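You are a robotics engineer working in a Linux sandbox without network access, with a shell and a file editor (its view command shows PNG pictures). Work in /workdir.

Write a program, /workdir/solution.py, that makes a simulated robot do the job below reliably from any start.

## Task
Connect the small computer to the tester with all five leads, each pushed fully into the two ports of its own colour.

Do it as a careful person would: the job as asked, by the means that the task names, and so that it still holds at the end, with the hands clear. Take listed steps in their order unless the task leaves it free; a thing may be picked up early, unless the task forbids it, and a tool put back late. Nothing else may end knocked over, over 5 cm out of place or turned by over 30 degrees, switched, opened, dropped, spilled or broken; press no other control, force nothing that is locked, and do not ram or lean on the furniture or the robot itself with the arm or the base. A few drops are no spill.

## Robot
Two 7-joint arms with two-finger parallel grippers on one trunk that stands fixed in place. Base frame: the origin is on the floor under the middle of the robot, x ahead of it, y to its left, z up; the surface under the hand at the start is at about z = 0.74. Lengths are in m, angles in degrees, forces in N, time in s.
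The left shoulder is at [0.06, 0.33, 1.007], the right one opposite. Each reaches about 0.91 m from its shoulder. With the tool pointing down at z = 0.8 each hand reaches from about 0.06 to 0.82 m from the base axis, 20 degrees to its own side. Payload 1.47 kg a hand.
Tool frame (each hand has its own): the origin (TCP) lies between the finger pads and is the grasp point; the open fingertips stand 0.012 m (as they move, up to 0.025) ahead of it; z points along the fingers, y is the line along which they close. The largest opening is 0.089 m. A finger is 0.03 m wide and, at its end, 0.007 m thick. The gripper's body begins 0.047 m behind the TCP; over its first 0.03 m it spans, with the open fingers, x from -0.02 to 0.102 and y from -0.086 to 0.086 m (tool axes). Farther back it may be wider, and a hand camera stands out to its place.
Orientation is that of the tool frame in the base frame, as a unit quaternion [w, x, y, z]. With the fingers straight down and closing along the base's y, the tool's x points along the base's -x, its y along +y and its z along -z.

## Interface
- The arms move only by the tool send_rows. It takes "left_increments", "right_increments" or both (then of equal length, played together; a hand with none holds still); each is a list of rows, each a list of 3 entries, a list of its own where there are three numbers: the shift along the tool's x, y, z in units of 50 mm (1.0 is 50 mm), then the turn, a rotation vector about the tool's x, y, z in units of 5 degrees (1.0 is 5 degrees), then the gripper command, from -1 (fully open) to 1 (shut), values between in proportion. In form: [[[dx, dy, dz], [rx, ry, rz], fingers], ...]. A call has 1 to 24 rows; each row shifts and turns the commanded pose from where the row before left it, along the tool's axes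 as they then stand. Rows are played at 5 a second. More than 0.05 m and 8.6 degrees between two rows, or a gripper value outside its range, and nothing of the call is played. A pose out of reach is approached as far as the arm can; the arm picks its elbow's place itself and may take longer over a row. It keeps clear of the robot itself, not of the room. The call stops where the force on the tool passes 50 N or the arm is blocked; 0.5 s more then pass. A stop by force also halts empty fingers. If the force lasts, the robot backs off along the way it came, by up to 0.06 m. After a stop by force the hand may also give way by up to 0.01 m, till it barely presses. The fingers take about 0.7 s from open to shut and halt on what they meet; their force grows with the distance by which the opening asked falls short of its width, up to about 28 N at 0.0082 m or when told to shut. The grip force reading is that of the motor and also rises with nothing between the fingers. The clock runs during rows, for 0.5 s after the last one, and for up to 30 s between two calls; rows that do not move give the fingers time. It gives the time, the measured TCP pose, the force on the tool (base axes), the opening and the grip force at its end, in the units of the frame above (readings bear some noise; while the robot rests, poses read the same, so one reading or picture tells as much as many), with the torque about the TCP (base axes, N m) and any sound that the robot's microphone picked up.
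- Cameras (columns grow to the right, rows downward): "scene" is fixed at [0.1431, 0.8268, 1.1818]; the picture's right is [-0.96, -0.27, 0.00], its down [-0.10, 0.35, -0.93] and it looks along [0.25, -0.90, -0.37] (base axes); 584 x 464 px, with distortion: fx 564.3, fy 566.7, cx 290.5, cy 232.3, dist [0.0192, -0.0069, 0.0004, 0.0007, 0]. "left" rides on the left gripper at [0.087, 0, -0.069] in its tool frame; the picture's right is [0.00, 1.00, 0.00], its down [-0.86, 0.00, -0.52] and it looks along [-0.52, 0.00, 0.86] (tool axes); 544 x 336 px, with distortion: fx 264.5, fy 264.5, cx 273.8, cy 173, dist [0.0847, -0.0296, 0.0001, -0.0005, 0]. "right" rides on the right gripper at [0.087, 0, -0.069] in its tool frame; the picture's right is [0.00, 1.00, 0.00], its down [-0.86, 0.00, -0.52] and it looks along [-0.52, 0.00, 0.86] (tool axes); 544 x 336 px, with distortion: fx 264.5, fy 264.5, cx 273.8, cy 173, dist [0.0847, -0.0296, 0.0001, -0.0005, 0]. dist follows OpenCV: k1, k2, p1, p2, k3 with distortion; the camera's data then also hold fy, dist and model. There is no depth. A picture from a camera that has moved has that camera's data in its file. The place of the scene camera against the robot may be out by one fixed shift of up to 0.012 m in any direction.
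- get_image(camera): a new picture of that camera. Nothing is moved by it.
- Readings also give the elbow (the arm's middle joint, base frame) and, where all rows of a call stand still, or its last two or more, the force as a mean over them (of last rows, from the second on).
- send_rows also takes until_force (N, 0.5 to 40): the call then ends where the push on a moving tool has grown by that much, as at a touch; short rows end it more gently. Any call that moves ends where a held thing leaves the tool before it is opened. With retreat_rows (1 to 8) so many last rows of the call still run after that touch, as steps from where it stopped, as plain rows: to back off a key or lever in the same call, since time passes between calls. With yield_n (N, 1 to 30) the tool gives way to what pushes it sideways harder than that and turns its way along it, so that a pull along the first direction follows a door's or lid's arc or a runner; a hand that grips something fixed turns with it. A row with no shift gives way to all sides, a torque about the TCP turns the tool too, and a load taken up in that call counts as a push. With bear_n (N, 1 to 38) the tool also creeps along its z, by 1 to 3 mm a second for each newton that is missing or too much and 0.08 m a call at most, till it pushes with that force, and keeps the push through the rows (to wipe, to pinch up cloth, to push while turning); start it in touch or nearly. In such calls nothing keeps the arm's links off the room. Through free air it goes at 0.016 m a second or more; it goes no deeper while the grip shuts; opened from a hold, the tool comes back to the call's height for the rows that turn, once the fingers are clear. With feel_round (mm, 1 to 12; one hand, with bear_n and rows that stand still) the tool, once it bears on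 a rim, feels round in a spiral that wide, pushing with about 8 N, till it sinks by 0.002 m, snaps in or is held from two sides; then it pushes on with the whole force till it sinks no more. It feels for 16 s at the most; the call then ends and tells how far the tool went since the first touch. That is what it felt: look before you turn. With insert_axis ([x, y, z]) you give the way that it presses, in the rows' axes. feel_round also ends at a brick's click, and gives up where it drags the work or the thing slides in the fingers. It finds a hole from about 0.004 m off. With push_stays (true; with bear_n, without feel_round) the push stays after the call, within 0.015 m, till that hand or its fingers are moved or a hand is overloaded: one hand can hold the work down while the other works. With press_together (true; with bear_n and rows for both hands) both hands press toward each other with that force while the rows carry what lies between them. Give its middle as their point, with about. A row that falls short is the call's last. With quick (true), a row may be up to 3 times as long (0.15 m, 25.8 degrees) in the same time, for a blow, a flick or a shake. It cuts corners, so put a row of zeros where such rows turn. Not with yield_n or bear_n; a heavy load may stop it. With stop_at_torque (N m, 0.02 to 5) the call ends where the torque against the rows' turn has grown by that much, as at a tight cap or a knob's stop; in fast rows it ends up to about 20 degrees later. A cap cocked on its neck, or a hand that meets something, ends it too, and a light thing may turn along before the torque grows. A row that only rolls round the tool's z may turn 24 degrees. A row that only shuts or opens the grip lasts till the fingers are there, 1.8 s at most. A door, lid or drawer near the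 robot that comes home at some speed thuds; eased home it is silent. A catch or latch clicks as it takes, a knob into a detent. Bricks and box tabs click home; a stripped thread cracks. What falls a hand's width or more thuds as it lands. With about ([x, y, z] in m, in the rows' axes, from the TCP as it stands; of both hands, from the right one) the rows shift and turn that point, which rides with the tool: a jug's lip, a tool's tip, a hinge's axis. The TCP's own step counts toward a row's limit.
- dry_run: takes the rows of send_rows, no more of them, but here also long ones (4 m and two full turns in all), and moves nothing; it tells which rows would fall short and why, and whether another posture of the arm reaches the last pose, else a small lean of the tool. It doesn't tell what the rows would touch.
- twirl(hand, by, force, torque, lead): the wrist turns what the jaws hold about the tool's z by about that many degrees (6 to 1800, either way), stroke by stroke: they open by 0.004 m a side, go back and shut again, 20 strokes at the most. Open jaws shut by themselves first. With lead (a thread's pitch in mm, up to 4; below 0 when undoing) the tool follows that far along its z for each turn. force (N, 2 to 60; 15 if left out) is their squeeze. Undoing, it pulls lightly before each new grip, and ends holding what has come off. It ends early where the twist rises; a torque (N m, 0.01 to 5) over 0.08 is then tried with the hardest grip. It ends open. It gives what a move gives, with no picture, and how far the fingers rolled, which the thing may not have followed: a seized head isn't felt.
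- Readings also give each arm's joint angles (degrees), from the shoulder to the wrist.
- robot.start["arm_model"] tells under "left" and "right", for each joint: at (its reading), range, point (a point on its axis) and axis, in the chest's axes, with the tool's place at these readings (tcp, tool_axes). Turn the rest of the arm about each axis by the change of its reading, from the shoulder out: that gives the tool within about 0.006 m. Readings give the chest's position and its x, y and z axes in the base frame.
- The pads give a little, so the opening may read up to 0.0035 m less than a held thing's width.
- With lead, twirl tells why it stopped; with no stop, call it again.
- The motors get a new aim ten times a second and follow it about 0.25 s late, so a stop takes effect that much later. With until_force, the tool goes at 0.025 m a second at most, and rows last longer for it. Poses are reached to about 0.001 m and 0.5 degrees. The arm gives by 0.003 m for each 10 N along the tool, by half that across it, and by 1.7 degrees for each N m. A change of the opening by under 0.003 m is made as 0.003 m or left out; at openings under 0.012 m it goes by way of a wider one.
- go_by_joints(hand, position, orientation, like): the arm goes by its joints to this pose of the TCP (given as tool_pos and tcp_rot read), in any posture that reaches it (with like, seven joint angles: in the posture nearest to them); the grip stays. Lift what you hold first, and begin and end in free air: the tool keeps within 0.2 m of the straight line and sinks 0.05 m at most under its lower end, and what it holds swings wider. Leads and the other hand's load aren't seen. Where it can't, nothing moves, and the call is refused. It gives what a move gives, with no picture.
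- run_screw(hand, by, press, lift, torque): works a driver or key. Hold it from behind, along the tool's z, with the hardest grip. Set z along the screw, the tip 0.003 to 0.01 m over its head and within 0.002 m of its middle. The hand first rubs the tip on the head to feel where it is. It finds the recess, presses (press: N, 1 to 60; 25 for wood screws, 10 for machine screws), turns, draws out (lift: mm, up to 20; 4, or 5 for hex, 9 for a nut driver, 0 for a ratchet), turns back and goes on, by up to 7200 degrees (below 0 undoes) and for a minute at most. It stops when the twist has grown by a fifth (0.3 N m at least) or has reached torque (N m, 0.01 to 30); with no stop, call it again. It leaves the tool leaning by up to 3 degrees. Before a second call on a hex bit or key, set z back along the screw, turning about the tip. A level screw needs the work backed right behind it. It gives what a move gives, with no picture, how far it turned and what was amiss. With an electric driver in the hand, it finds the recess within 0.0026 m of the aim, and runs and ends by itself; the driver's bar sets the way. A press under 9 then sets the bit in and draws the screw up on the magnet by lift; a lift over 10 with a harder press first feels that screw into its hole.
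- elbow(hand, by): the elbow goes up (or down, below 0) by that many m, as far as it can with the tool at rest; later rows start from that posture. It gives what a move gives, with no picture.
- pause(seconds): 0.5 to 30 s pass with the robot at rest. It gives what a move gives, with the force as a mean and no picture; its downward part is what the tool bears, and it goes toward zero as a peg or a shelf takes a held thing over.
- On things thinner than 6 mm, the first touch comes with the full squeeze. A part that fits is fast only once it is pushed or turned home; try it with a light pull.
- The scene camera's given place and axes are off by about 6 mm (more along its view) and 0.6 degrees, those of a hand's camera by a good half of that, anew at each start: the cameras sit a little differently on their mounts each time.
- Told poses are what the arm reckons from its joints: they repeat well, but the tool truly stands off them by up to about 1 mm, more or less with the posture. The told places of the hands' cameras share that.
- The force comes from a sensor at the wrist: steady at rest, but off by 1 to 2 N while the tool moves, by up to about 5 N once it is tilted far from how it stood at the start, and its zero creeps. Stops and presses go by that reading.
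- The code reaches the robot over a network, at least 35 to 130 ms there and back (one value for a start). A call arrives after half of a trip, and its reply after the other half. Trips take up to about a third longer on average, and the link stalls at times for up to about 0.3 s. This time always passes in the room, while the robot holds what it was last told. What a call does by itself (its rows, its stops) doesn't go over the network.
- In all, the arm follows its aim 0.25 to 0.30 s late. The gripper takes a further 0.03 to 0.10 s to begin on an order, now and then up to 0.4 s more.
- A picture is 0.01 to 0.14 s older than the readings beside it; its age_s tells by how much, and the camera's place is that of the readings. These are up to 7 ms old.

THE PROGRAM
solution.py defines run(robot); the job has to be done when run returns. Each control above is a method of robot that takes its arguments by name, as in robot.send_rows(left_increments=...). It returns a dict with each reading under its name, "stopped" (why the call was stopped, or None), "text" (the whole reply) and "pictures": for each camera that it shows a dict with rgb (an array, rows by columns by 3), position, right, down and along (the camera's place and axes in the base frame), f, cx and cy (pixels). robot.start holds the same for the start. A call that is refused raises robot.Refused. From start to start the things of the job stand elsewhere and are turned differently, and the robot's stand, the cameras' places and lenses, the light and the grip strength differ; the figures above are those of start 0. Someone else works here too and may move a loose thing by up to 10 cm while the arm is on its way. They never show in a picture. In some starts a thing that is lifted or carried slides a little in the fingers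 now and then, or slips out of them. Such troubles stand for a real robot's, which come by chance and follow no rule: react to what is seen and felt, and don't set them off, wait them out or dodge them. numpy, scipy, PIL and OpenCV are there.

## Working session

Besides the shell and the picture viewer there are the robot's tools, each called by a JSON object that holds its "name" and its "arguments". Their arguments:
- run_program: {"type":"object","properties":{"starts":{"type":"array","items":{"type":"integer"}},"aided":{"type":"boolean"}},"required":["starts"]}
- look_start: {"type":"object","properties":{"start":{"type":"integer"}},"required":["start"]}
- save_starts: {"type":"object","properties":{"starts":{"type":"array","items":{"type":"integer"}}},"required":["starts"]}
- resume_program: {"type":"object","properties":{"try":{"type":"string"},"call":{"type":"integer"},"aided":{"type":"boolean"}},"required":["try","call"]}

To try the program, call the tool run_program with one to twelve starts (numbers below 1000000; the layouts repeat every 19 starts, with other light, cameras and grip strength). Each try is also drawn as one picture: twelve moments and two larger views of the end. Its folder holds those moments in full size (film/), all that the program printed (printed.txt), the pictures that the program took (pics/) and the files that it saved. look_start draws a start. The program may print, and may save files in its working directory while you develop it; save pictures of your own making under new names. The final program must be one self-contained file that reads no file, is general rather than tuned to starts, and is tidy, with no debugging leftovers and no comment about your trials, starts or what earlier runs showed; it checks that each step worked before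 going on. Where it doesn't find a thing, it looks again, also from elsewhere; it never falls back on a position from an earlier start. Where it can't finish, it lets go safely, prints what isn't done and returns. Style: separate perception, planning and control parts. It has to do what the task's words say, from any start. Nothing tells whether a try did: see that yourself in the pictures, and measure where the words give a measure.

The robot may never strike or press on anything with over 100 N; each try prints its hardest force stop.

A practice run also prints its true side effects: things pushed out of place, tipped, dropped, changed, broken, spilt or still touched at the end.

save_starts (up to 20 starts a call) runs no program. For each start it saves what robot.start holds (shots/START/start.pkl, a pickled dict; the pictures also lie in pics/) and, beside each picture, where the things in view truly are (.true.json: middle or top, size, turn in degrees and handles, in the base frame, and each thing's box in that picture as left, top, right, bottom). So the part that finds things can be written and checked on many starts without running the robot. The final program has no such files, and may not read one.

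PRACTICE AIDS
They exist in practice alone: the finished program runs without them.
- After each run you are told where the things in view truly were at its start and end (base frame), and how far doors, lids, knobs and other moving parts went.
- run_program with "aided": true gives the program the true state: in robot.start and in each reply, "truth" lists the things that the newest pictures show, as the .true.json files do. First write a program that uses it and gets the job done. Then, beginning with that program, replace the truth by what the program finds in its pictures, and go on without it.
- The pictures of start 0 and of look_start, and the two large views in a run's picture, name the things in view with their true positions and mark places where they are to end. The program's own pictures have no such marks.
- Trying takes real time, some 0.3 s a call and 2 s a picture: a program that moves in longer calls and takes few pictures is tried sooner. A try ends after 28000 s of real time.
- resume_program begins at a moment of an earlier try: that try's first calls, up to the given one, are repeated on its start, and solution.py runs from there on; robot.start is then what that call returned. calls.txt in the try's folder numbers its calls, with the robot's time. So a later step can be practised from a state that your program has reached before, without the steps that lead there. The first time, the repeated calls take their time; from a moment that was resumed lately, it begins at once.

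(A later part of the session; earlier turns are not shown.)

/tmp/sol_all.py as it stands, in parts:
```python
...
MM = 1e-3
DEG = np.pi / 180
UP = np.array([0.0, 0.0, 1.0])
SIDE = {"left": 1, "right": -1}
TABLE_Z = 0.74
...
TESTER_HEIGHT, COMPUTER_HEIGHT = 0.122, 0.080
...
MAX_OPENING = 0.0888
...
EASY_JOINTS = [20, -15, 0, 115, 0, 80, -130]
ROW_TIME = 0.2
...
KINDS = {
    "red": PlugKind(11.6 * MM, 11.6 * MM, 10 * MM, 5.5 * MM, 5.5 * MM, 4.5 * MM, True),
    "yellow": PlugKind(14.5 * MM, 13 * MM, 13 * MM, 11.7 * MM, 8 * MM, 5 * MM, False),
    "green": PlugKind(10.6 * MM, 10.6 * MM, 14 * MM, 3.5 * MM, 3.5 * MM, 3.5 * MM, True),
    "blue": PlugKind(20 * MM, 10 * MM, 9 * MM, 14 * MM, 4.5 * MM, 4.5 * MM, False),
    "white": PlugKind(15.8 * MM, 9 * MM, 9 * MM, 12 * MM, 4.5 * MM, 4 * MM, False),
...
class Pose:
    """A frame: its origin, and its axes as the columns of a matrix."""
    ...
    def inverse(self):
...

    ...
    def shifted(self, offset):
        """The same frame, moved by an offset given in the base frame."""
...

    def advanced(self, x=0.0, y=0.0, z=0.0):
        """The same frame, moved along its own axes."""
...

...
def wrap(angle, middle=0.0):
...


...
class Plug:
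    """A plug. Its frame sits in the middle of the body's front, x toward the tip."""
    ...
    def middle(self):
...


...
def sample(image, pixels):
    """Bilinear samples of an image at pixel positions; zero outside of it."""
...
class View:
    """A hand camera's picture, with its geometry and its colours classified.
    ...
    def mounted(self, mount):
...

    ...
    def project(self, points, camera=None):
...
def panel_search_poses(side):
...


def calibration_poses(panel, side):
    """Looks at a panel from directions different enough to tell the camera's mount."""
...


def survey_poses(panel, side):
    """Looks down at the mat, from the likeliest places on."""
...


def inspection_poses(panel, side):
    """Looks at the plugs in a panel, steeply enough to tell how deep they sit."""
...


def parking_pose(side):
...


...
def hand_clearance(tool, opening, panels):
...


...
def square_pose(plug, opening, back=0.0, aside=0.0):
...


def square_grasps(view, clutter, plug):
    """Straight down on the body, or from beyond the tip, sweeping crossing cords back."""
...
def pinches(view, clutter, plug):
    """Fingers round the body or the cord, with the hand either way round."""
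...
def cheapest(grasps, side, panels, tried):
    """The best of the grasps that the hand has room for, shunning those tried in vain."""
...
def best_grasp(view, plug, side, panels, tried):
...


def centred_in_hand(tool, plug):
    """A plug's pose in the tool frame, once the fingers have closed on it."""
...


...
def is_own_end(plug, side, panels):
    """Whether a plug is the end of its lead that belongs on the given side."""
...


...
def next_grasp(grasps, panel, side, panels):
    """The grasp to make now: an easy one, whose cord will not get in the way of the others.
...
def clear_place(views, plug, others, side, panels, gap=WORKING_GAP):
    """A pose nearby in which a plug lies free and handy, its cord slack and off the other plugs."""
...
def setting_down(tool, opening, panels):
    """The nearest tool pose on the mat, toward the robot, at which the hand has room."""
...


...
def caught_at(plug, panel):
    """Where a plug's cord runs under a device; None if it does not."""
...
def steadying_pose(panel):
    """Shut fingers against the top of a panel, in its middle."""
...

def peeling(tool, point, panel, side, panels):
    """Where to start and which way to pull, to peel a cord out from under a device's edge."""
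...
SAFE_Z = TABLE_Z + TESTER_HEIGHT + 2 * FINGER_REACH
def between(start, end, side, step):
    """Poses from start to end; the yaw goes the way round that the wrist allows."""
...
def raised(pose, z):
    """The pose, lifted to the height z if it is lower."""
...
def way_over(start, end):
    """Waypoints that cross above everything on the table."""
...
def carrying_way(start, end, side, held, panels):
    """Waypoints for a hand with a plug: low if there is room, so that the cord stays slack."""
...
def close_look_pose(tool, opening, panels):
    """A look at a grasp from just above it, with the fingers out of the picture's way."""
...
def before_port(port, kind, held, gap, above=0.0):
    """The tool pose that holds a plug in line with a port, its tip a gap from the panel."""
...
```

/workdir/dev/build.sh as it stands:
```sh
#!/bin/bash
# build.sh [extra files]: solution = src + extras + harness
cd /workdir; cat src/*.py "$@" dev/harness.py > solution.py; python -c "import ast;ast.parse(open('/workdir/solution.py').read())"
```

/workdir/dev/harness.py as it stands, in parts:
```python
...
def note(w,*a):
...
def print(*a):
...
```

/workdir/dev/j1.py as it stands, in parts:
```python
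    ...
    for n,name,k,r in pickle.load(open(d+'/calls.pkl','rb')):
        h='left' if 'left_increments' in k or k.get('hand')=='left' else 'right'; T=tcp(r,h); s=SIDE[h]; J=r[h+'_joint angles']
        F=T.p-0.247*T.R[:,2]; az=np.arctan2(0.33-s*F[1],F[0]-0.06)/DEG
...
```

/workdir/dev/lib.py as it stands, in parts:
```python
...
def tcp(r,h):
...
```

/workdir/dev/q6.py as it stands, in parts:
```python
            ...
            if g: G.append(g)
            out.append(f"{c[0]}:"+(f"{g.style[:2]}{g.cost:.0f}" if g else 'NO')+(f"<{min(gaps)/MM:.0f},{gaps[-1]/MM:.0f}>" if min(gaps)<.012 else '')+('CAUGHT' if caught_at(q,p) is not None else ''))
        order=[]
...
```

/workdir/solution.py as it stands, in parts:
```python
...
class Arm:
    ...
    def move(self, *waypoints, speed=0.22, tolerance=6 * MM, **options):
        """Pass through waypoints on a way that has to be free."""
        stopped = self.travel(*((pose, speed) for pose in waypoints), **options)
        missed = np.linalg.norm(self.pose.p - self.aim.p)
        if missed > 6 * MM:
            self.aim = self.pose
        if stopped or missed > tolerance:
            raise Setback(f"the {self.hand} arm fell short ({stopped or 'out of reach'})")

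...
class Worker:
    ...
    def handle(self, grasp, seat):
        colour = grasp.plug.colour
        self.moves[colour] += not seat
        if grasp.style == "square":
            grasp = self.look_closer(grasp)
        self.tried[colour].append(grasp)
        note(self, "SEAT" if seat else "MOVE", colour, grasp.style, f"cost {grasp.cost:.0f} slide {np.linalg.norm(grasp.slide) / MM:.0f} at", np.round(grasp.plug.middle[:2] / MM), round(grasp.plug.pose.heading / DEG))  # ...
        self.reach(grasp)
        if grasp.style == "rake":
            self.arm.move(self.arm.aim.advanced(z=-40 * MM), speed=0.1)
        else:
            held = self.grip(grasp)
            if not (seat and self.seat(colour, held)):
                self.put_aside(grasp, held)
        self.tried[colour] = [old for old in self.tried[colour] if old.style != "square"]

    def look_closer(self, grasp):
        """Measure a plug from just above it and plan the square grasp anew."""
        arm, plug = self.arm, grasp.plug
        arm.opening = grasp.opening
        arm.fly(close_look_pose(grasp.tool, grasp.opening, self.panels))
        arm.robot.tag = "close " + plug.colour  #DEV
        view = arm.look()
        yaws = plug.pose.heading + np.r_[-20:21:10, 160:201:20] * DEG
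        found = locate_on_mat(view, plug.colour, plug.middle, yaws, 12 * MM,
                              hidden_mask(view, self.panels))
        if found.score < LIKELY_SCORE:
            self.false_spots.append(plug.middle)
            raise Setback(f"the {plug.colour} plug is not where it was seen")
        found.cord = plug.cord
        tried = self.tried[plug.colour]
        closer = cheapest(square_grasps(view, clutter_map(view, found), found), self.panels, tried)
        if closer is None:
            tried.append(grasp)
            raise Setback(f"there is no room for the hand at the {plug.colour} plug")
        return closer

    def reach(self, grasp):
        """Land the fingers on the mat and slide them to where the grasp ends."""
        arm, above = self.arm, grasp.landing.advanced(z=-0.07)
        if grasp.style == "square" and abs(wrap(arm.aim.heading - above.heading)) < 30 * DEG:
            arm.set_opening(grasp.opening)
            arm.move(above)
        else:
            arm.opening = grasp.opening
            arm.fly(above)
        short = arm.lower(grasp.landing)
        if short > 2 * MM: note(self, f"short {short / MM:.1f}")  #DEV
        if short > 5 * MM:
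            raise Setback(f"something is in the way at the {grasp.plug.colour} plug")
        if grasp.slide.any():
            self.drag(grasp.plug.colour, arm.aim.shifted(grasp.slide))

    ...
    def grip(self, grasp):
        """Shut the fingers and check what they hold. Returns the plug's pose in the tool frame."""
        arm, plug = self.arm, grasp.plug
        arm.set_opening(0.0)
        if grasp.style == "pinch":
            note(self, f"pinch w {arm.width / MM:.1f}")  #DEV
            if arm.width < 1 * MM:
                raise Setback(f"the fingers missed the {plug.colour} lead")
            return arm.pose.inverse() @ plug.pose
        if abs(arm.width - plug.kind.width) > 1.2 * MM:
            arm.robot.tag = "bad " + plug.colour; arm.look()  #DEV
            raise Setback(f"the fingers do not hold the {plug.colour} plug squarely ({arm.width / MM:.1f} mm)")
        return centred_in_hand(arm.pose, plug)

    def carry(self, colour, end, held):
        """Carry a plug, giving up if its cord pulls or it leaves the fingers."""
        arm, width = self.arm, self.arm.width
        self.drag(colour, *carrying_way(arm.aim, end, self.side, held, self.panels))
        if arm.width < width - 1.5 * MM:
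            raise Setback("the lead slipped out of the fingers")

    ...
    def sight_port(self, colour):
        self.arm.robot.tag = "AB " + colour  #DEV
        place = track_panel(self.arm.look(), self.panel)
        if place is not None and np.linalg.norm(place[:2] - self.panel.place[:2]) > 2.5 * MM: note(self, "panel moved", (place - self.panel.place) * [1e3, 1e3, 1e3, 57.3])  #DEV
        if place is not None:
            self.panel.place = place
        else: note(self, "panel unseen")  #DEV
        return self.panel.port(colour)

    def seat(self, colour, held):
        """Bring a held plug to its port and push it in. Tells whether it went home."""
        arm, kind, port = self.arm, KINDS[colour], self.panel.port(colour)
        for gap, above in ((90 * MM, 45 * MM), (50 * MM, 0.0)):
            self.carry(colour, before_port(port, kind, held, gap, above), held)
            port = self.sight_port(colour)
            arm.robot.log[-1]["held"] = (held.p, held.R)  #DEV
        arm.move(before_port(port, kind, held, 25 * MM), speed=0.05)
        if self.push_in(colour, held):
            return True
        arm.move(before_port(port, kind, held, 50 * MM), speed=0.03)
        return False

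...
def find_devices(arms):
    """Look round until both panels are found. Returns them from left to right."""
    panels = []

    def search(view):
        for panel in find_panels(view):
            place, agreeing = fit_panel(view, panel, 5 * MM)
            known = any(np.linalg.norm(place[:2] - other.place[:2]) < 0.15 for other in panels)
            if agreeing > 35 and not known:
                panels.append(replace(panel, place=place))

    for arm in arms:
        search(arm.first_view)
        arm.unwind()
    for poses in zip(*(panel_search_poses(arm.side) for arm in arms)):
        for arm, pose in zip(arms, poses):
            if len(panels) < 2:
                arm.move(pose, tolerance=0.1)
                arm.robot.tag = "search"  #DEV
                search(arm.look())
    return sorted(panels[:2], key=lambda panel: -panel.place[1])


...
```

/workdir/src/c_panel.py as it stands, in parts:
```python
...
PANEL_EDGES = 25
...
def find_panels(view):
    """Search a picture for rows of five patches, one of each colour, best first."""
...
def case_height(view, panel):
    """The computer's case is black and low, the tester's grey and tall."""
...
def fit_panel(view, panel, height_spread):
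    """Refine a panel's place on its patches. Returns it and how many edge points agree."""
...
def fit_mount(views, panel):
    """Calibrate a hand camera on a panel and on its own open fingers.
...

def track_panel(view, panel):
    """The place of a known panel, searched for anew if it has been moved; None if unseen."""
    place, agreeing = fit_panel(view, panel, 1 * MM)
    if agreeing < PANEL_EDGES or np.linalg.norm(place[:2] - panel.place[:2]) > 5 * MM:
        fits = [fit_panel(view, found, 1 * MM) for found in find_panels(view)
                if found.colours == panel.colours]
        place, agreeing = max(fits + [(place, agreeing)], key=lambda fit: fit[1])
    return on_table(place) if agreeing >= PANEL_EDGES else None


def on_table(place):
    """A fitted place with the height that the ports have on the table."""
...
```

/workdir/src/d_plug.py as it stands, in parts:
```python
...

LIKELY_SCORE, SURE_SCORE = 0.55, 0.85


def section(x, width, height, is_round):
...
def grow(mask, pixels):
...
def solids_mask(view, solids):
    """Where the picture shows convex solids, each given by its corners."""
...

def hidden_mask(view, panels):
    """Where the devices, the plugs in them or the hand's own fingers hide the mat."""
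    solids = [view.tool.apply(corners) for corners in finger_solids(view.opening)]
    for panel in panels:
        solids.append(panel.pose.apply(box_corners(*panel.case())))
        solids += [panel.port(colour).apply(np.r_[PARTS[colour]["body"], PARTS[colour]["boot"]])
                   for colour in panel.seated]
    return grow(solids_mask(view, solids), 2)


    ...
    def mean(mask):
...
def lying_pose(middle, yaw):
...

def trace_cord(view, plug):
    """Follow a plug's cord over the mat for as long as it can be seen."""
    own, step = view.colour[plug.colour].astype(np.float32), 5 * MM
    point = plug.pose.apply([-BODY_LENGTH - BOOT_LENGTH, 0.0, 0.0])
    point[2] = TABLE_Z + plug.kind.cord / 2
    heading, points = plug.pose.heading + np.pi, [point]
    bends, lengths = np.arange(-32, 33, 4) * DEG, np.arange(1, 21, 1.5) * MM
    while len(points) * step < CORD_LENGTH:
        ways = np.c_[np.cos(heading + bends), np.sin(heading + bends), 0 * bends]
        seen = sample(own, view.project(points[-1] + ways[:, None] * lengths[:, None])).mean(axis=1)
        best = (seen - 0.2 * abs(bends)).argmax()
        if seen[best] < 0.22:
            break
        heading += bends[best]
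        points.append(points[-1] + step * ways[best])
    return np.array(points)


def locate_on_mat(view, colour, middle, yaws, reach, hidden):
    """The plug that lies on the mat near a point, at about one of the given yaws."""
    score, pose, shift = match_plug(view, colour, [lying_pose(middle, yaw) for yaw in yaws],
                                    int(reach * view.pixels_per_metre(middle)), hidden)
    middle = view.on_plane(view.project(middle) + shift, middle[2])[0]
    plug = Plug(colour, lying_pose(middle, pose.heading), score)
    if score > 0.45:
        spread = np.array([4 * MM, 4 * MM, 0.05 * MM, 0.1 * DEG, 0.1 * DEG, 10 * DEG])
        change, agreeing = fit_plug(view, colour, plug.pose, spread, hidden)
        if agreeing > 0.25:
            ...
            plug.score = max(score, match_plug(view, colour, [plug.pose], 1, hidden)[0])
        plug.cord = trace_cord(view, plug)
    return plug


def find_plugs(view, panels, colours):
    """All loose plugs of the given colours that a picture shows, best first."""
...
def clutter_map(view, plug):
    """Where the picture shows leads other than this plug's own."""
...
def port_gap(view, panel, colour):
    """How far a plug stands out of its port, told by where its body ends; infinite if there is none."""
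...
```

View /workdir/dev/out/m.png

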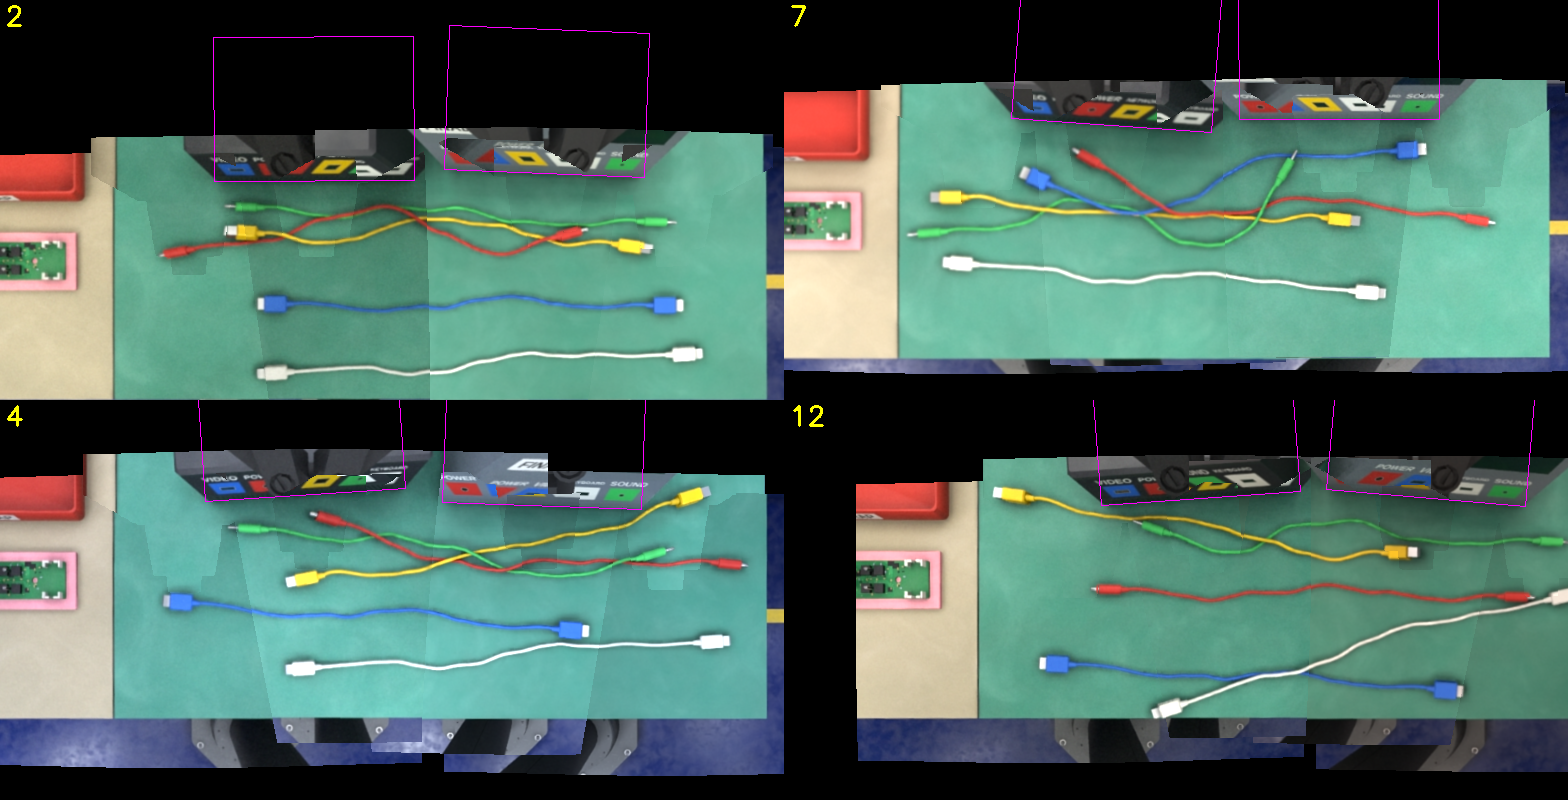

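```bash
cd /workdir; python - <<'E'
def edit(path,*pairs):
    s=open(path).read()
    for a,b in pairs:
        assert s.count(a)==1,(path,a[:60],s.count(a))
        s=s.replace(a,b)
    open(path,'w').write(s)
edit('src/d_plug.py',
 ('''def trace_cord(view, plug):
    """Follow a plug's cord over the mat for as long as it can be seen."""
    own, step = view.colour[plug.colour].astype(np.float32), 5 * MM
''','''def trace_cord(views, plug, panels):
    """Follow a plug's cord over the mat for as long as any of the pictures shows it."""
    maps = [(view.colour[plug.colour] * (1 - hidden_mask(view, panels, 0))).astype(np.float32)
            for view in views]
    step = 5 * MM
'''),
 ('''        seen = sample(own, view.project(points[-1] + ways[:, None] * lengths[:, None])).mean(axis=1)
''','''        rays = points[-1] + ways[:, None] * lengths[:, None]
        seen = np.max([sample(own, view.project(rays)).mean(axis=1)
                       for view, own in zip(views, maps)], axis=0)
'''),
 ("        plug.cord = trace_cord(view, plug)\n",""),
 ("def hidden_mask(view, panels):","def hidden_mask(view, panels, margin=2):"),
 ("return grow(solids_mask(view, solids), 2)","return grow(solids_mask(view, solids), margin)"))
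E
cat > src/g_arm.py <<'E'

# ==============================================================================
# Control
# ==============================================================================

class Setback(Exception):
    """A step did not work out; the job goes on from a safe posture."""


class Arm:
    """One arm with its gripper and its camera. aim is the pose that it was last told."""

    def __init__(self, robot, hand):
        self.robot, self.hand, self.side = robot, hand, SIDE[hand]
        self.mount = np.zeros(6)
        self.opening = MAX_OPENING
        self.reading_offset = np.zeros(3)
        self._read(robot.start)
        self.first_view = self._view(robot.start)

    def _read(self, reply):
        w, x, y, z = reply[f"{self.hand}_tcp_rot"]
        self.pose = Pose(np.array(reply[f"{self.hand}_tool_pos"]) + self.reading_offset,
                         Rotation.from_quat([x, y, z, w]).as_matrix())
        self.force = np.array(reply[f"{self.hand}_force"], float)
        self.width = reply[f"{self.hand}_width"]
        self.joints = list(reply[f"{self.hand}_joint angles"])
        self.text = reply["text"]

    def _view(self, reply):
        """A picture tells the tool's pose more finely than the readings do."""
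        view = View(reply["pictures"][self.hand], self.mount, self.width)
        self.reading_offset = self.reading_offset + view.tool.p - self.pose.p
        self.aim = self.pose = view.tool
        return view

    def _send(self, poses, **options):
        """Play one row for each pose. Returns why the last one was not reached, if it was not."""
        fingers = float(np.clip(1 - 2 * self.opening / MAX_OPENING, -1, 1))
        rows = []
        for before, after in zip([self.aim] + poses, poses):
            step = before.inverse() @ after
            spin = Rotation.from_matrix(step.R).as_rotvec()
            rows.append([np.round(step.p / 0.05, 6).tolist(),
                         np.round(spin / (5 * DEG), 6).tolist(), fingers])
        try:
            reply = self.robot.send_rows(**{f"{self.hand}_increments": rows}, **options)
        except self.robot.Refused as refusal:
            return f"refused: {refusal}"
        self._read(reply)
        short = "out of reach" in self.text and np.linalg.norm(self.pose.p - poses[-1].p) > 4 * MM
        stopped = reply["stopped"] or ("out of reach" if short else None)
        self.aim = self.pose if stopped or "bear_n" in options else poses[-1]
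        return stopped

    @property
    def holds_something(self):
        return self.opening == 0 and self.width > 1 * MM

    @property
    def heard_snap(self):
        return any(line.startswith("heard") and "snap" in line for line in self.text.splitlines())

    def look(self):
        return self._view(self.robot.get_image(camera=self.hand))

    def set_opening(self, opening):
        if opening != self.opening:
            self.opening = opening
            self._send([self.aim])

    def travel(self, *legs, **options):
        """Follow legs, each a pose and a speed. Returns why the arm stopped early, if it did."""
        poses = [self.aim]
        for end, speed in legs:
            if not np.allclose(np.c_[poses[-1].p, poses[-1].R], np.c_[end.p, end.R], atol=2e-4):
                poses += between(poses[-1], end, self.side, speed * ROW_TIME)
        poses = poses[1:] + poses[1:][-1:]
        for first in range(0, len(poses), 24):
            stopped = self._send(poses[first:first + 24], **options)
            if stopped:
                return stopped
        return None

    def move(self, *waypoints, speed=0.22, **options):
        """Pass through waypoints on a way that has to be free."""
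        stopped = self.travel(*((pose, speed) for pose in waypoints), **options)
        if stopped:
            raise Setback(f"the {self.hand} arm fell short: {stopped}")

    def fly(self, pose):
        """Go to a pose, crossing above everything on the table."""
        self.move(*way_over(self.aim, pose))

    def fly_near(self, pose):
        """Fly as near to a pose as the arm can get."""
        self.travel(*((waypoint, 0.22) for waypoint in way_over(self.aim, pose)))

    def look_from(self, pose, opening):
        self.opening = opening
        self.fly_near(pose)
        return self.look()

    def park(self):
        self.fly_near(parking_pose(self.side))

    def lower(self, pose, start=20 * MM):
        """Come down on a pose along the fingers, gently. Returns how far short a touch ended it."""
        self.move(pose.advanced(z=-start))
        self.travel((pose.advanced(z=-6 * MM), 0.025), (pose, 0.01), until_force=4)
        return (pose.p - self.aim.p) @ pose.R[:, 2]

    def rise(self):
        """Draw the fingers back, go up to the safe height and shut them."""
        if self.aim.p[2] < SAFE_Z - 30 * MM:
            back = self.aim.advanced(z=-30 * MM)
            self.travel((back, 0.06), (raised(back, SAFE_Z), 0.12))
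        self.set_opening(0.0)

    def push(self, axes, tare):
        """Push along the x of axes in small steps, yielding to side forces, until a snap is heard.

        Gives up at a force that would shove the device away. Tells whether it snapped.
        """
        hard_steps = 0
        for _ in range(30):
            snapped, load = self.heard_snap, axes.T @ (self.force - tare)
            hard_steps += -load[0] > 18
            if not snapped and (-load[0] > 22 or hard_steps > 3):
                break
            step = axes @ [1.2, 0.1 * load[1], 0.2 * load[2]] * MM
            if self._send([self.aim.shifted(step)] * 2) or snapped:
                return snapped
        return False

    def pull(self, way, tare):
        """Pull in steps until nothing has held back for a while. Tells whether it came free."""
        slack_steps = -3
        for _ in range(26):
            stopped = self.travel((self.aim.shifted(12 * MM * way), 0.025), until_force=15)
            load = np.linalg.norm(self.force - tare)
            slack_steps = slack_steps + 1 if load < 2.5 else 0
            if stopped or load > 20 or not self.holds_something or slack_steps > 3:
                break
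        return slack_steps > 3

    def feel_for_hole(self, direction):
        self._send([self.aim] * 4, bear_n=10, feel_round=4,
                   insert_axis=(self.aim.R.T @ direction).tolist())

    def ease_off(self, tare):
        """Take the load off the arm, so that it does not spring when the fingers open."""
        self.travel((self.aim.shifted((self.force - tare) * 0.4 * MM), 0.04))

    def unwind(self):
        """Change to an easy posture if the joints are wound up."""
        if self.joints[6] > 100 or abs(self.joints[0]) > 100 or abs(self.joints[2]) > 90:
            self.travel((raised(self.aim, 1.0), 0.22))
            x, y, z, w = Rotation.from_matrix(self.aim.R).as_quat()
            try:
                self._read(self.robot.go_by_joints(hand=self.hand, position=self.aim.p.tolist(),
                                                   orientation=[w, x, y, z], like=EASY_JOINTS))
            except self.robot.Refused:
                return
            self.aim = self.pose


E
cat > src/h_job.py <<'E'
class Worker:
    """One arm with the device on its side. The other arm keeps out of its way, or lends a hand."""

    MAX_STEPS, MAX_TRIES = 30, 10

    def __init__(self, arm, other_arm, panel, panels):
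        self.arm, self.other_arm, self.side = arm, other_arm, arm.side
        self.panel, self.panels = panel, panels
        self.tried = {colour: [] for colour in COLOURS}
        self.tries, self.misses, self.rolls = Counter(), Counter(), Counter()
        self.views, self.plugs, self.false_spots = [], [], []

    # ---- The job, step by step -----------------------------------------------

    def repeat(self, step, limit):
        """Do a step again and again while it finds work. Returns how often it did."""
        self.other_arm.park()
        for count in range(limit):
            try:
                if not step():
                    return count
            except Setback as setback:
                print(setback)
                self.let_go()
        return limit

    def calibrate(self):
        """Measure the camera's mount and the panel's place together. Tells whether to do it again."""
        self.arm.robot.tag = "cal"  #DEV
        views = [self.arm.look_from(pose, MAX_OPENING)
                 for pose in calibration_poses(self.panel, self.side)]
        mount, place, share = fit_mount(views, self.panel)
        note(self, f"calibrated {share:.2f}")  #DEV
        if share < 0.45:
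            self.check_panel()
            return True
        self.arm.mount, self.panel.place = mount, on_table(place)
        views[0].camera = views[0].mounted(mount)
        self.panel.height = case_height(views[0], self.panel)
        return False

    def free_a_cord(self):
        """Peel a cord out from under the device. Tells whether there was one."""
        for view, plug in self.survey(COLOURS):
            point = caught_at(plug, self.panel)
            if point is not None and is_own_end(plug, self.side, self.panels):
                grasp = cheapest(pinches(view, clutter_map(view, plug), plug), self.side,
                                 self.panels, self.tried[plug.colour])
                if grasp:
                    self.peel(grasp, point)
                    return True
        return False

    def connect_a_plug(self):
        """Check the ports and take one step toward filling them. Tells whether there was work."""
        self.arm.unwind()
        gaps = self.check_panel()
        waiting = [colour for colour in self.panel.colours[::self.side]
                   if colour not in self.panel.seated and self.tries[colour] < self.MAX_TRIES]
        if not waiting:
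            return False
        loose = [colour for colour in waiting if np.isfinite(gaps[colour])]
        if loose:
            self.tries[loose[0]] += 1
            self.press_home(loose[0], gaps[loose[0]])
            return True
        options = [best_grasp(view, plug, self.side, self.panels, self.tried[plug.colour])
                   for view, plug in self.survey(waiting)]
        grasps = [grasp for grasp in options if grasp]
        note(self, "survey", len(self.views), [f"{p.colour[0]}{p.score:.1f}" + (f"{g.style[:2]}{g.cost:.0f}" if g else "NO") for p, g in zip(self.plugs, options)])  #DEV
        if not grasps:
            self.tries.update(3 * waiting)
            raise Setback(f"no way is seen to take these plugs: {', '.join(waiting)}")
        grasp = next_grasp(grasps, self.panel, self.side, self.panels)
        self.tries[grasp.plug.colour] += 1
        self.handle(grasp)
        return True

    def handle(self, grasp):
        """Seat a plug if it can be held squarely; otherwise make it lie better."""
        colour = grasp.plug.colour
        if grasp.style == "square":
            grasp = self.look_closer(grasp)
        note(self, "DO", colour, grasp.style, f"cost {grasp.cost:.0f} slide {np.linalg.norm(grasp.slide) / MM:.0f} at", np.round(grasp.plug.middle[:2] / MM), round(grasp.plug.pose.heading / DEG))  #DEV
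        self.reach(grasp)
        if grasp.style != "rake":
            held, kind = self.grip(grasp), grasp.plug.kind
            if grasp.style == "pinch":
                self.move_aside(grasp.plug, held)
            elif not kind.is_round and abs(self.arm.width - kind.height) < 0.8 * MM:
                self.roll_over(grasp.plug, held)
            elif abs(self.arm.width - kind.width) > 1.2 * MM:
                self.arm.robot.tag = "bad " + colour; self.arm.look()  #DEV
                raise Setback(f"the fingers do not hold the {colour} plug squarely"
                              f" ({self.arm.width / MM:.1f})"  #DEV
                              )
            elif not self.seat(colour, held):
                self.tried[colour] = []
                self.move_aside(grasp.plug, held)
        self.let_go()

    # ---- Looking -------------------------------------------------------------

    def check_panel(self):
        """See where the panel stands and which plugs sit in it. Returns the gap at each port."""
        panel, readings = self.panel, []
        for pose in inspection_poses(panel, self.side) + panel_search_poses(self.side):
            self.arm.robot.tag = "inspect"  #DEV
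            view = self.arm.look_from(pose, MAX_OPENING)
            place = track_panel(view, panel, 2 * PANEL_EDGES)
            if place is not None:
                if np.linalg.norm(place[:2] - panel.place[:2]) > 2.5 * MM: note(self, "panel moved", (place - panel.place) * [1e3, 1e3, 1e3, 57.3])  #DEV
                panel.place = place
                readings.append([port_gap(view, panel, colour) for colour in COLOURS])
                gaps = dict(zip(COLOURS, np.median(readings, axis=0)))
                if len(readings) == 3 or all(gap < SEATED_GAP if colour in panel.seated
                                             else np.isinf(gap) for colour, gap in gaps.items()):
                    break
                note(self, "odd gaps", np.array(readings[-1]) / MM, panel.seated)  #DEV
        if not readings:
            raise Setback(f"the {self.arm.hand} hand does not see its panel")
        panel.seated = {colour for colour in panel.seated if gaps[colour] < SEATED_GAP}
        return gaps

    def survey(self, colours):
        """Look over the mat. Returns a view and a plug for each of the colours that is found."""
        best, self.views = {}, []
        for pose in survey_poses(self.panel, self.side):
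            self.arm.robot.tag = "over"  #DEV
            view = self.arm.look_from(pose, 0.0)
            self.views.append(view)
            for plug in find_plugs(view, self.panels, colours):
                doubted = any(np.linalg.norm(plug.middle - spot) < 15 * MM for spot in self.false_spots)
                rank = plug.score - 0.2 * doubted - 0.3 * (not is_own_end(plug, self.side, self.panels))
                if plug.colour not in best or rank > best[plug.colour][0]:
                    best[plug.colour] = rank, view, plug
            sure = sum(rank > SURE_SCORE for rank, _, _ in best.values())
            if sure == len(colours) and len(self.views) > 1:
                break
        sightings = [best[colour][1:] for colour in colours if colour in best]
        self.plugs = [plug for _, plug in sightings]
        for plug in self.plugs:
            plug.cord = trace_cord(self.views, plug, self.panels)
        return sightings

    def look_closer(self, grasp):
        """Measure a plug from just above it and plan the square grasp anew."""
        plug, tried = grasp.plug, self.tried[grasp.plug.colour]
        self.arm.robot.tag = "close " + plug.colour  #DEV
        view = self.arm.look_from(close_look_pose(grasp.tool, grasp.opening, self.panels),
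                                  grasp.opening)
        yaws = plug.pose.heading + np.r_[-20:21:10, 160:201:20] * DEG
        found = locate_on_mat(view, plug.colour, plug.middle, yaws, 12 * MM,
                              hidden_mask(view, self.panels))
        if found.score < LIKELY_SCORE:
            self.false_spots.append(plug.middle)
            tried.append(grasp)
            raise Setback(f"the {plug.colour} plug is not where it was seen")
        found.cord = plug.cord
        closer = cheapest(square_grasps(view, clutter_map(view, found), found), self.side,
                          self.panels, tried)
        if closer is None:
            tried.append(grasp)
            raise Setback(f"there is no room for the hand at the {plug.colour} plug")
        return closer

    def sight_port(self, colour):
        self.arm.robot.tag = "AB " + colour  #DEV
        place = track_panel(self.arm.look(), self.panel, PANEL_EDGES)
        if place is not None and np.linalg.norm(place[:2] - self.panel.place[:2]) > 2.5 * MM: note(self, "panel moved", (place - self.panel.place) * [1e3, 1e3, 1e3, 57.3])  #DEV
        if place is not None:
            self.panel.place = place
        else: note(self, "panel unseen")  #DEV
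        return self.panel.port(colour)

    # ---- Handling leads on the mat -------------------------------------------

    def reach(self, grasp):
        """Land the fingers on the mat and slide them to where the grasp ends."""
        arm, above = self.arm, grasp.landing.advanced(z=-0.07)
        self.tried[grasp.plug.colour].append(grasp)
        if grasp.style == "square" and abs(wrap(arm.aim.heading - above.heading)) < 30 * DEG:
            arm.set_opening(grasp.opening)
            arm.move(above)
        else:
            arm.opening = grasp.opening
            arm.fly(above)
        short = arm.lower(grasp.landing)
        if short > 2 * MM: note(self, f"short {short / MM:.1f}")  #DEV
        if short > 5 * MM:
            raise Setback(f"something is in the way at the {grasp.plug.colour} plug")
        if grasp.slide.any():
            self.drag(arm.aim.shifted(grasp.slide))

    def drag(self, *waypoints):
        """Move a lead along, giving up if it is held back."""
        self.arm.move(*waypoints, speed=0.06, until_force=9)

    def grip(self, grasp):
        """Shut the fingers on a lead. Returns the plug's pose in the tool frame."""
        arm, plug = self.arm, grasp.plug
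        arm.set_opening(0.0)
        if grasp.style == "pinch": note(self, f"pinch w {arm.width / MM:.1f}")  #DEV
        if not arm.holds_something:
            raise Setback(f"the fingers missed the {plug.colour} lead")
        if grasp.style == "square":
            return centred_in_hand(arm.pose, plug)
        return arm.pose.inverse() @ plug.pose

    def carry(self, end, held):
        arm, width = self.arm, self.arm.width
        self.drag(*carrying_way(arm.aim, end, self.side, held, self.panels))
        if arm.width < width - 1.5 * MM:
            raise Setback("the lead slipped out of the fingers")

    def move_aside(self, plug, held, **options):
        """Bring a held plug over a clear place near where it lay."""
        others = [other for other in self.plugs if other.colour != plug.colour]
        place = clear_place(self.views, plug, others, self.side, self.panels, **options)
        note(self, "aside", np.round((place.p - plug.pose.p)[:2] / MM))  #DEV
        self.carry((place @ held.inverse()).shifted(UP * 25 * MM), held)

    def roll_over(self, plug, held):
        """Tip a plug that lies on its narrow side onto a broad one."""
        note(self, "ROLL", plug.colour)  #DEV
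        self.tried[plug.colour] = []
        self.move_aside(plug, held)

    def let_go(self):
        """Set down whatever the fingers hold, and rise with them empty."""
        arm = self.arm
        for _ in range(3):
            if arm.holds_something:
                floor = setting_down(arm.aim, arm.width + 8 * MM, self.panels)
                arm.travel((raised(floor, arm.aim.p[2]), 0.025), until_force=9)
                arm.travel((Pose(arm.aim.p * [1, 1, 0] + floor.p * UP, arm.aim.R), 0.025), until_force=4)
                roomy = hand_clearance(arm.aim, arm.width + 20 * MM, self.panels) > 0
                arm.set_opening(arm.width + (20 if roomy else 8) * MM)
            arm.rise()
            if not arm.holds_something:
                return
            note(self, "still holding")  #DEV

    def peel(self, grasp, point):
        """Pull a caught cord out while the other hand keeps the device from following."""
        arm, helper, plug = self.arm, self.other_arm, grasp.plug
        note(self, "PEEL", plug.colour, f"cost {grasp.cost:.0f}", np.round(point[:2] / MM))  #DEV
        self.reach(grasp)
        held, inward, steady = self.grip(grasp), self.panel.pose.R[:, 0], steadying_pose(self.panel)
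        start, way = peeling(arm.aim, point, self.panel, self.side, self.panels)
        try:
            helper.opening = 0.0
            helper.fly(steady.shifted(-18 * MM * inward))
            helper.travel((steady.shifted(12 * MM * inward), 0.025), until_force=5)
            helper.travel((helper.aim.shifted(3 * MM * (inward + UP)), 0.025))
            tare = arm.force
            arm.travel((arm.aim.shifted(10 * MM * UP), 0.025), (start, 0.025), until_force=15)
            freed = arm.pull(way, tare)
        finally:
            arm.travel((arm.aim.shifted(-5 * MM * way), 0.025))
            helper.travel((helper.aim.shifted(-20 * MM * inward), 0.05))
            helper.park()
        if not freed:
            raise Setback(f"the {plug.colour} cord has not come free")
        self.tried[plug.colour] = []
        moved = (arm.aim.p - grasp.tool.p) * [1, 1, 0]
        self.move_aside(replace(plug, pose=plug.pose.shifted(moved)), held)
        self.let_go()

    # ---- Plugging in ---------------------------------------------------------

    def seat(self, colour, held):
        """Bring a held plug to its port and push it in. Tells whether it went home."""
        arm, kind, port = self.arm, KINDS[colour], self.panel.port(colour)
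        for gap, above in ((80 * MM, 40 * MM), (38 * MM, 0.0)):
            self.carry(before_port(port, kind, held, gap, above), held)
            port = self.sight_port(colour)
        arm.move(before_port(port, kind, held, 22 * MM), speed=0.05)
        home, inward, tare = port @ held.inverse(), port.R[:, 0], arm.force
        arm.travel((before_port(port, kind, held, 3 * MM), 0.025),
                   (home.shifted(-inward * 6 * MM), 0.012), until_force=8)
        if self.misses[colour] % 3 == 2:
            arm.feel_for_hole(inward)
        return self.push_in(colour, held, tare)

    def press_home(self, colour, gap):
        """Take hold of a plug that hangs in its port and push it the rest of the way."""
        arm, kind = self.arm, KINDS[colour]
        note(self, "PRESS", colour, gap / MM)  #DEV
        lying = Plug(colour, lying_pose([0.0, 0.0, TABLE_Z + kind.height / 2], 0.0))
        held = square_pose(lying, kind.width).inverse() @ lying.pose
        tool = self.panel.port(colour).advanced(x=-max(gap, 0.0)) @ held.inverse()
        arm.opening = kind.width + 8 * MM
        arm.fly(tool.advanced(z=-40 * MM))
        if arm.lower(tool) > 3 * MM:
            raise Setback(f"something is in the way at the {colour} port")
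        tare = arm.force
        arm.set_opening(0.0)
        self.push_in(colour, held, tare)
        self.let_go()

    def push_in(self, colour, held, tare):
        """Push a held plug on. Let go of it if it snaps in; otherwise draw it back."""
        arm, kind, port = self.arm, KINDS[colour], self.panel.port(colour)
        snapped = arm.push(port.R, tare)
        note(self, "home" if snapped else "STUCK", np.round(port.R.T @ (arm.pose.p - (port @ held.inverse()).p) / MM, 1), np.round(port.R.T @ (arm.force - tare)))  #DEV
        arm.ease_off(tare)
        if snapped:
            self.panel.seated.add(colour)
            arm.set_opening(kind.width + 7 * MM)
            arm.travel((arm.aim.shifted(-6 * MM * port.R[:, 0]), 0.04))
        else:
            self.misses[colour] += 1
            arm.move(arm.aim.shifted(-(kind.tip_length + 25 * MM) * port.R[:, 0]), speed=0.03)
        return snapped


def find_devices(arms):
    """Look round until both panels are found. Returns them from left to right."""
    panels = []

    def search(view):
        for panel in find_panels(view):
            place, agreeing = fit_panel(view, panel, 5 * MM)
            known = any(np.linalg.norm(place[:2] - other.place[:2]) < 0.15 for other in panels)
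            if agreeing > 35 and not known:
                panels.append(replace(panel, place=place))

    for arm in arms:
        search(arm.first_view)
        arm.unwind()
    for poses in zip(*(panel_search_poses(arm.side) for arm in arms)):
        for arm, pose in zip(arms, poses):
            if len(panels) < 2:
                arm.robot.tag = "search"  #DEV
                search(arm.look_from(pose, MAX_OPENING))
    return sorted(panels[:2], key=lambda panel: -panel.place[1])


def run(robot):
    left, right = Arm(robot, "left"), Arm(robot, "right")
    panels = find_devices([left, right])
    if len(panels) < 2:
        print("Not done: the two port panels were not found, so no lead is connected.")
        return
    workers = [Worker(left, right, panels[0], panels), Worker(right, left, panels[1], panels)]
    for worker in workers:
        worker.repeat(worker.calibrate, 3)
    robot.log.append(dict(tag="state", panels=[(p.place.copy(), p.colours, p.height) for p in panels], mounts=[left.mount, right.mount]))  #DEV
    for worker in reversed(workers):
        worker.repeat(worker.free_a_cord, 5)
    for turn_number, worker in enumerate(4 * workers):
        if worker.repeat(worker.connect_a_plug, Worker.MAX_STEPS) == 0 and turn_number > 0:
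            break
    left.park()
    right.park()
    missing = [f"{colour} at the {'tester' if panel.height == TESTER_HEIGHT else 'computer'}"
               for panel in panels for colour in COLOURS if colour not in panel.seated]
    print(f"Not plugged in: {', '.join(missing)}." if missing else "All five leads are connected.")
E
python - <<'E'
def edit(path,*pairs):
    s=open(path).read()
    for a,b in pairs:
        assert s.count(a)==1,(path,a[:60],s.count(a))
        s=s.replace(a,b)
    open(path,'w').write(s)
edit('/workdir/src/c_panel.py',
 ("def track_panel(view, panel):","def track_panel(view, panel, enough):"),
 ("if agreeing < PANEL_EDGES or","if agreeing < enough or"),
 ("if agreeing >= PANEL_EDGES else","if agreeing >= enough else"))
edit('/workdir/src/d_plug.py',("LIKELY_SCORE, SURE_SCORE = 0.55, 0.85\n","LIKELY_SCORE, SURE_SCORE = 0.55, 0.85\nSEATED_GAP = 2.8 * MM\n"))
E
cd dev; ./build.sh; python - <<'E'
import pickle,glob
print([round(e['share'],2) for d in glob.glob('../runs/01[23]_*/log.pkl') for e in pickle.load(open(d,'rb')) if e['tag']=='mount'])
# does the commanded pose stay where it was told after a row out of reach?
from lib import *
for d in glob.glob('../runs/01[23]_*/calls.pkl'):
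    L=pickle.load(open(d,'rb'))
    for (n,name,k,r),(n2,name2,k2,r2) in zip(L,L[1:]):
        l=[x for x in r['text'].splitlines() if 'out of reach' in x]
        h='left' if 'left_increments' in k else 'right'
        if l and h+'_increments' in k2 and not r2['stopped'] and 'out of reach' not in r2['text']:
            T=tcp(r,h)
            for s,w,f in k2[h+'_increments']: T=T@Pose(np.array(s)*.05,Rotation.from_rotvec(np.array(w)*5*DEG).as_matrix())
            T2=tcp(r2,h); print(d[8:20],n,l[0][55:].replace('at its end (1 is at the shoulder)','')[:80],'->',np.round((T2.p-T.p)/MM),round(Rotation.from_matrix(T2.R@T.R.T).magnitude()/DEG,1))
E
```

```text
[np.float64(0.94), np.float64(0.89), np.float64(0.91), np.float64(0.92), np.float64(0.85), np.float64(0.95), np.float64(0.93), np.float64(0.94), np.float64(0.85), np.float64(0.95), np.float64(0.9), np.float64(0.95), np.float64(0.94), np.float64(0.89), np.float64(0.95), np.float64(0.96), np.float64(0.93), np.float64(0.9), np.float64(0.93), np.float64(0.91), np.float64(0.9), np.float64(0.95)]
013_start4/c 303 an: row 2 (row 2: joint 6, 7 ; short by 0.016 m and 0.0 degrees) -> [ 0. -0.  0.] 0.2
013_start4/c 322 an: row 10 (row 10: joint 7 ; short by 0.007 m and 0.0 degrees) -> [-0. -0. -0.] 0.2
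013_start4/c 616 n: row 8 (row 8: joint 3, 7 ; short by 0.001 m and 4.0 degrees) -> [-1.  1. -1.] 0.3
013_start13/ 413 an: row 21 (row 21: joint 7 ; short by 0.003 m and 3.0 degrees) -> [0. 0. 0.] 0.5
013_start13/ 589 an: row 1 (row 1: joint 6, 7 ; short by 0.008 m and 0.0 degrees) -> [-1.  1.  0.] 0.0
013_start0/c 525 an: row 21 (row 21: joint 7 ; short by 0.006 m and 6.0 degrees) -> [ 0.  1. -1.] 0.1
013_start0/c 534 an: row 1 (row 1: joint 2, 7 ; short by 0.04 m and 0.0 degrees) -> [-0.  0.  0.] 0.1
013_start0/c 542 an: row 21 (row 21: joint 2, 7 ; short by 0.006 m and 6.0 degrees) -> [ 1.  0. -1.] 0.2
013_start0/c 551 an: row 1 (row 1: joint 2, 7 ; short by 0.04 m and 0.0 degrees) -> [ 0. -0.  0.] 0.0
013_start0/c 559 an: row 21 (row 21: joint 7 ; short by 0.006 m and 6.0 degrees) -> [ 0. -1.  0.] 0.3
013_start0/c 567 an: row 24 (row 24: joint 2, 7 ; short by 0.012 m and 1.0 degrees) -> [0. 0. 0.] 0.2
013_start0/c 576 an: row 21 (row 21: joint 2, 7 ; short by 0.006 m and 6.0 degrees) -> [ 0.  0. -0.] 0.2
013_start0/c 585 an: row 1 (row 1: joint 2, 7 ; short by 0.04 m and 0.0 degrees) -> [-1.  0.  0.] 0.1
013_start0/c 594 an: row 1 (row 1: joint 2, 7 ; short by 0.027 m and 0.0 degrees) -> [ 0. -1. -1.] 0.0
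```

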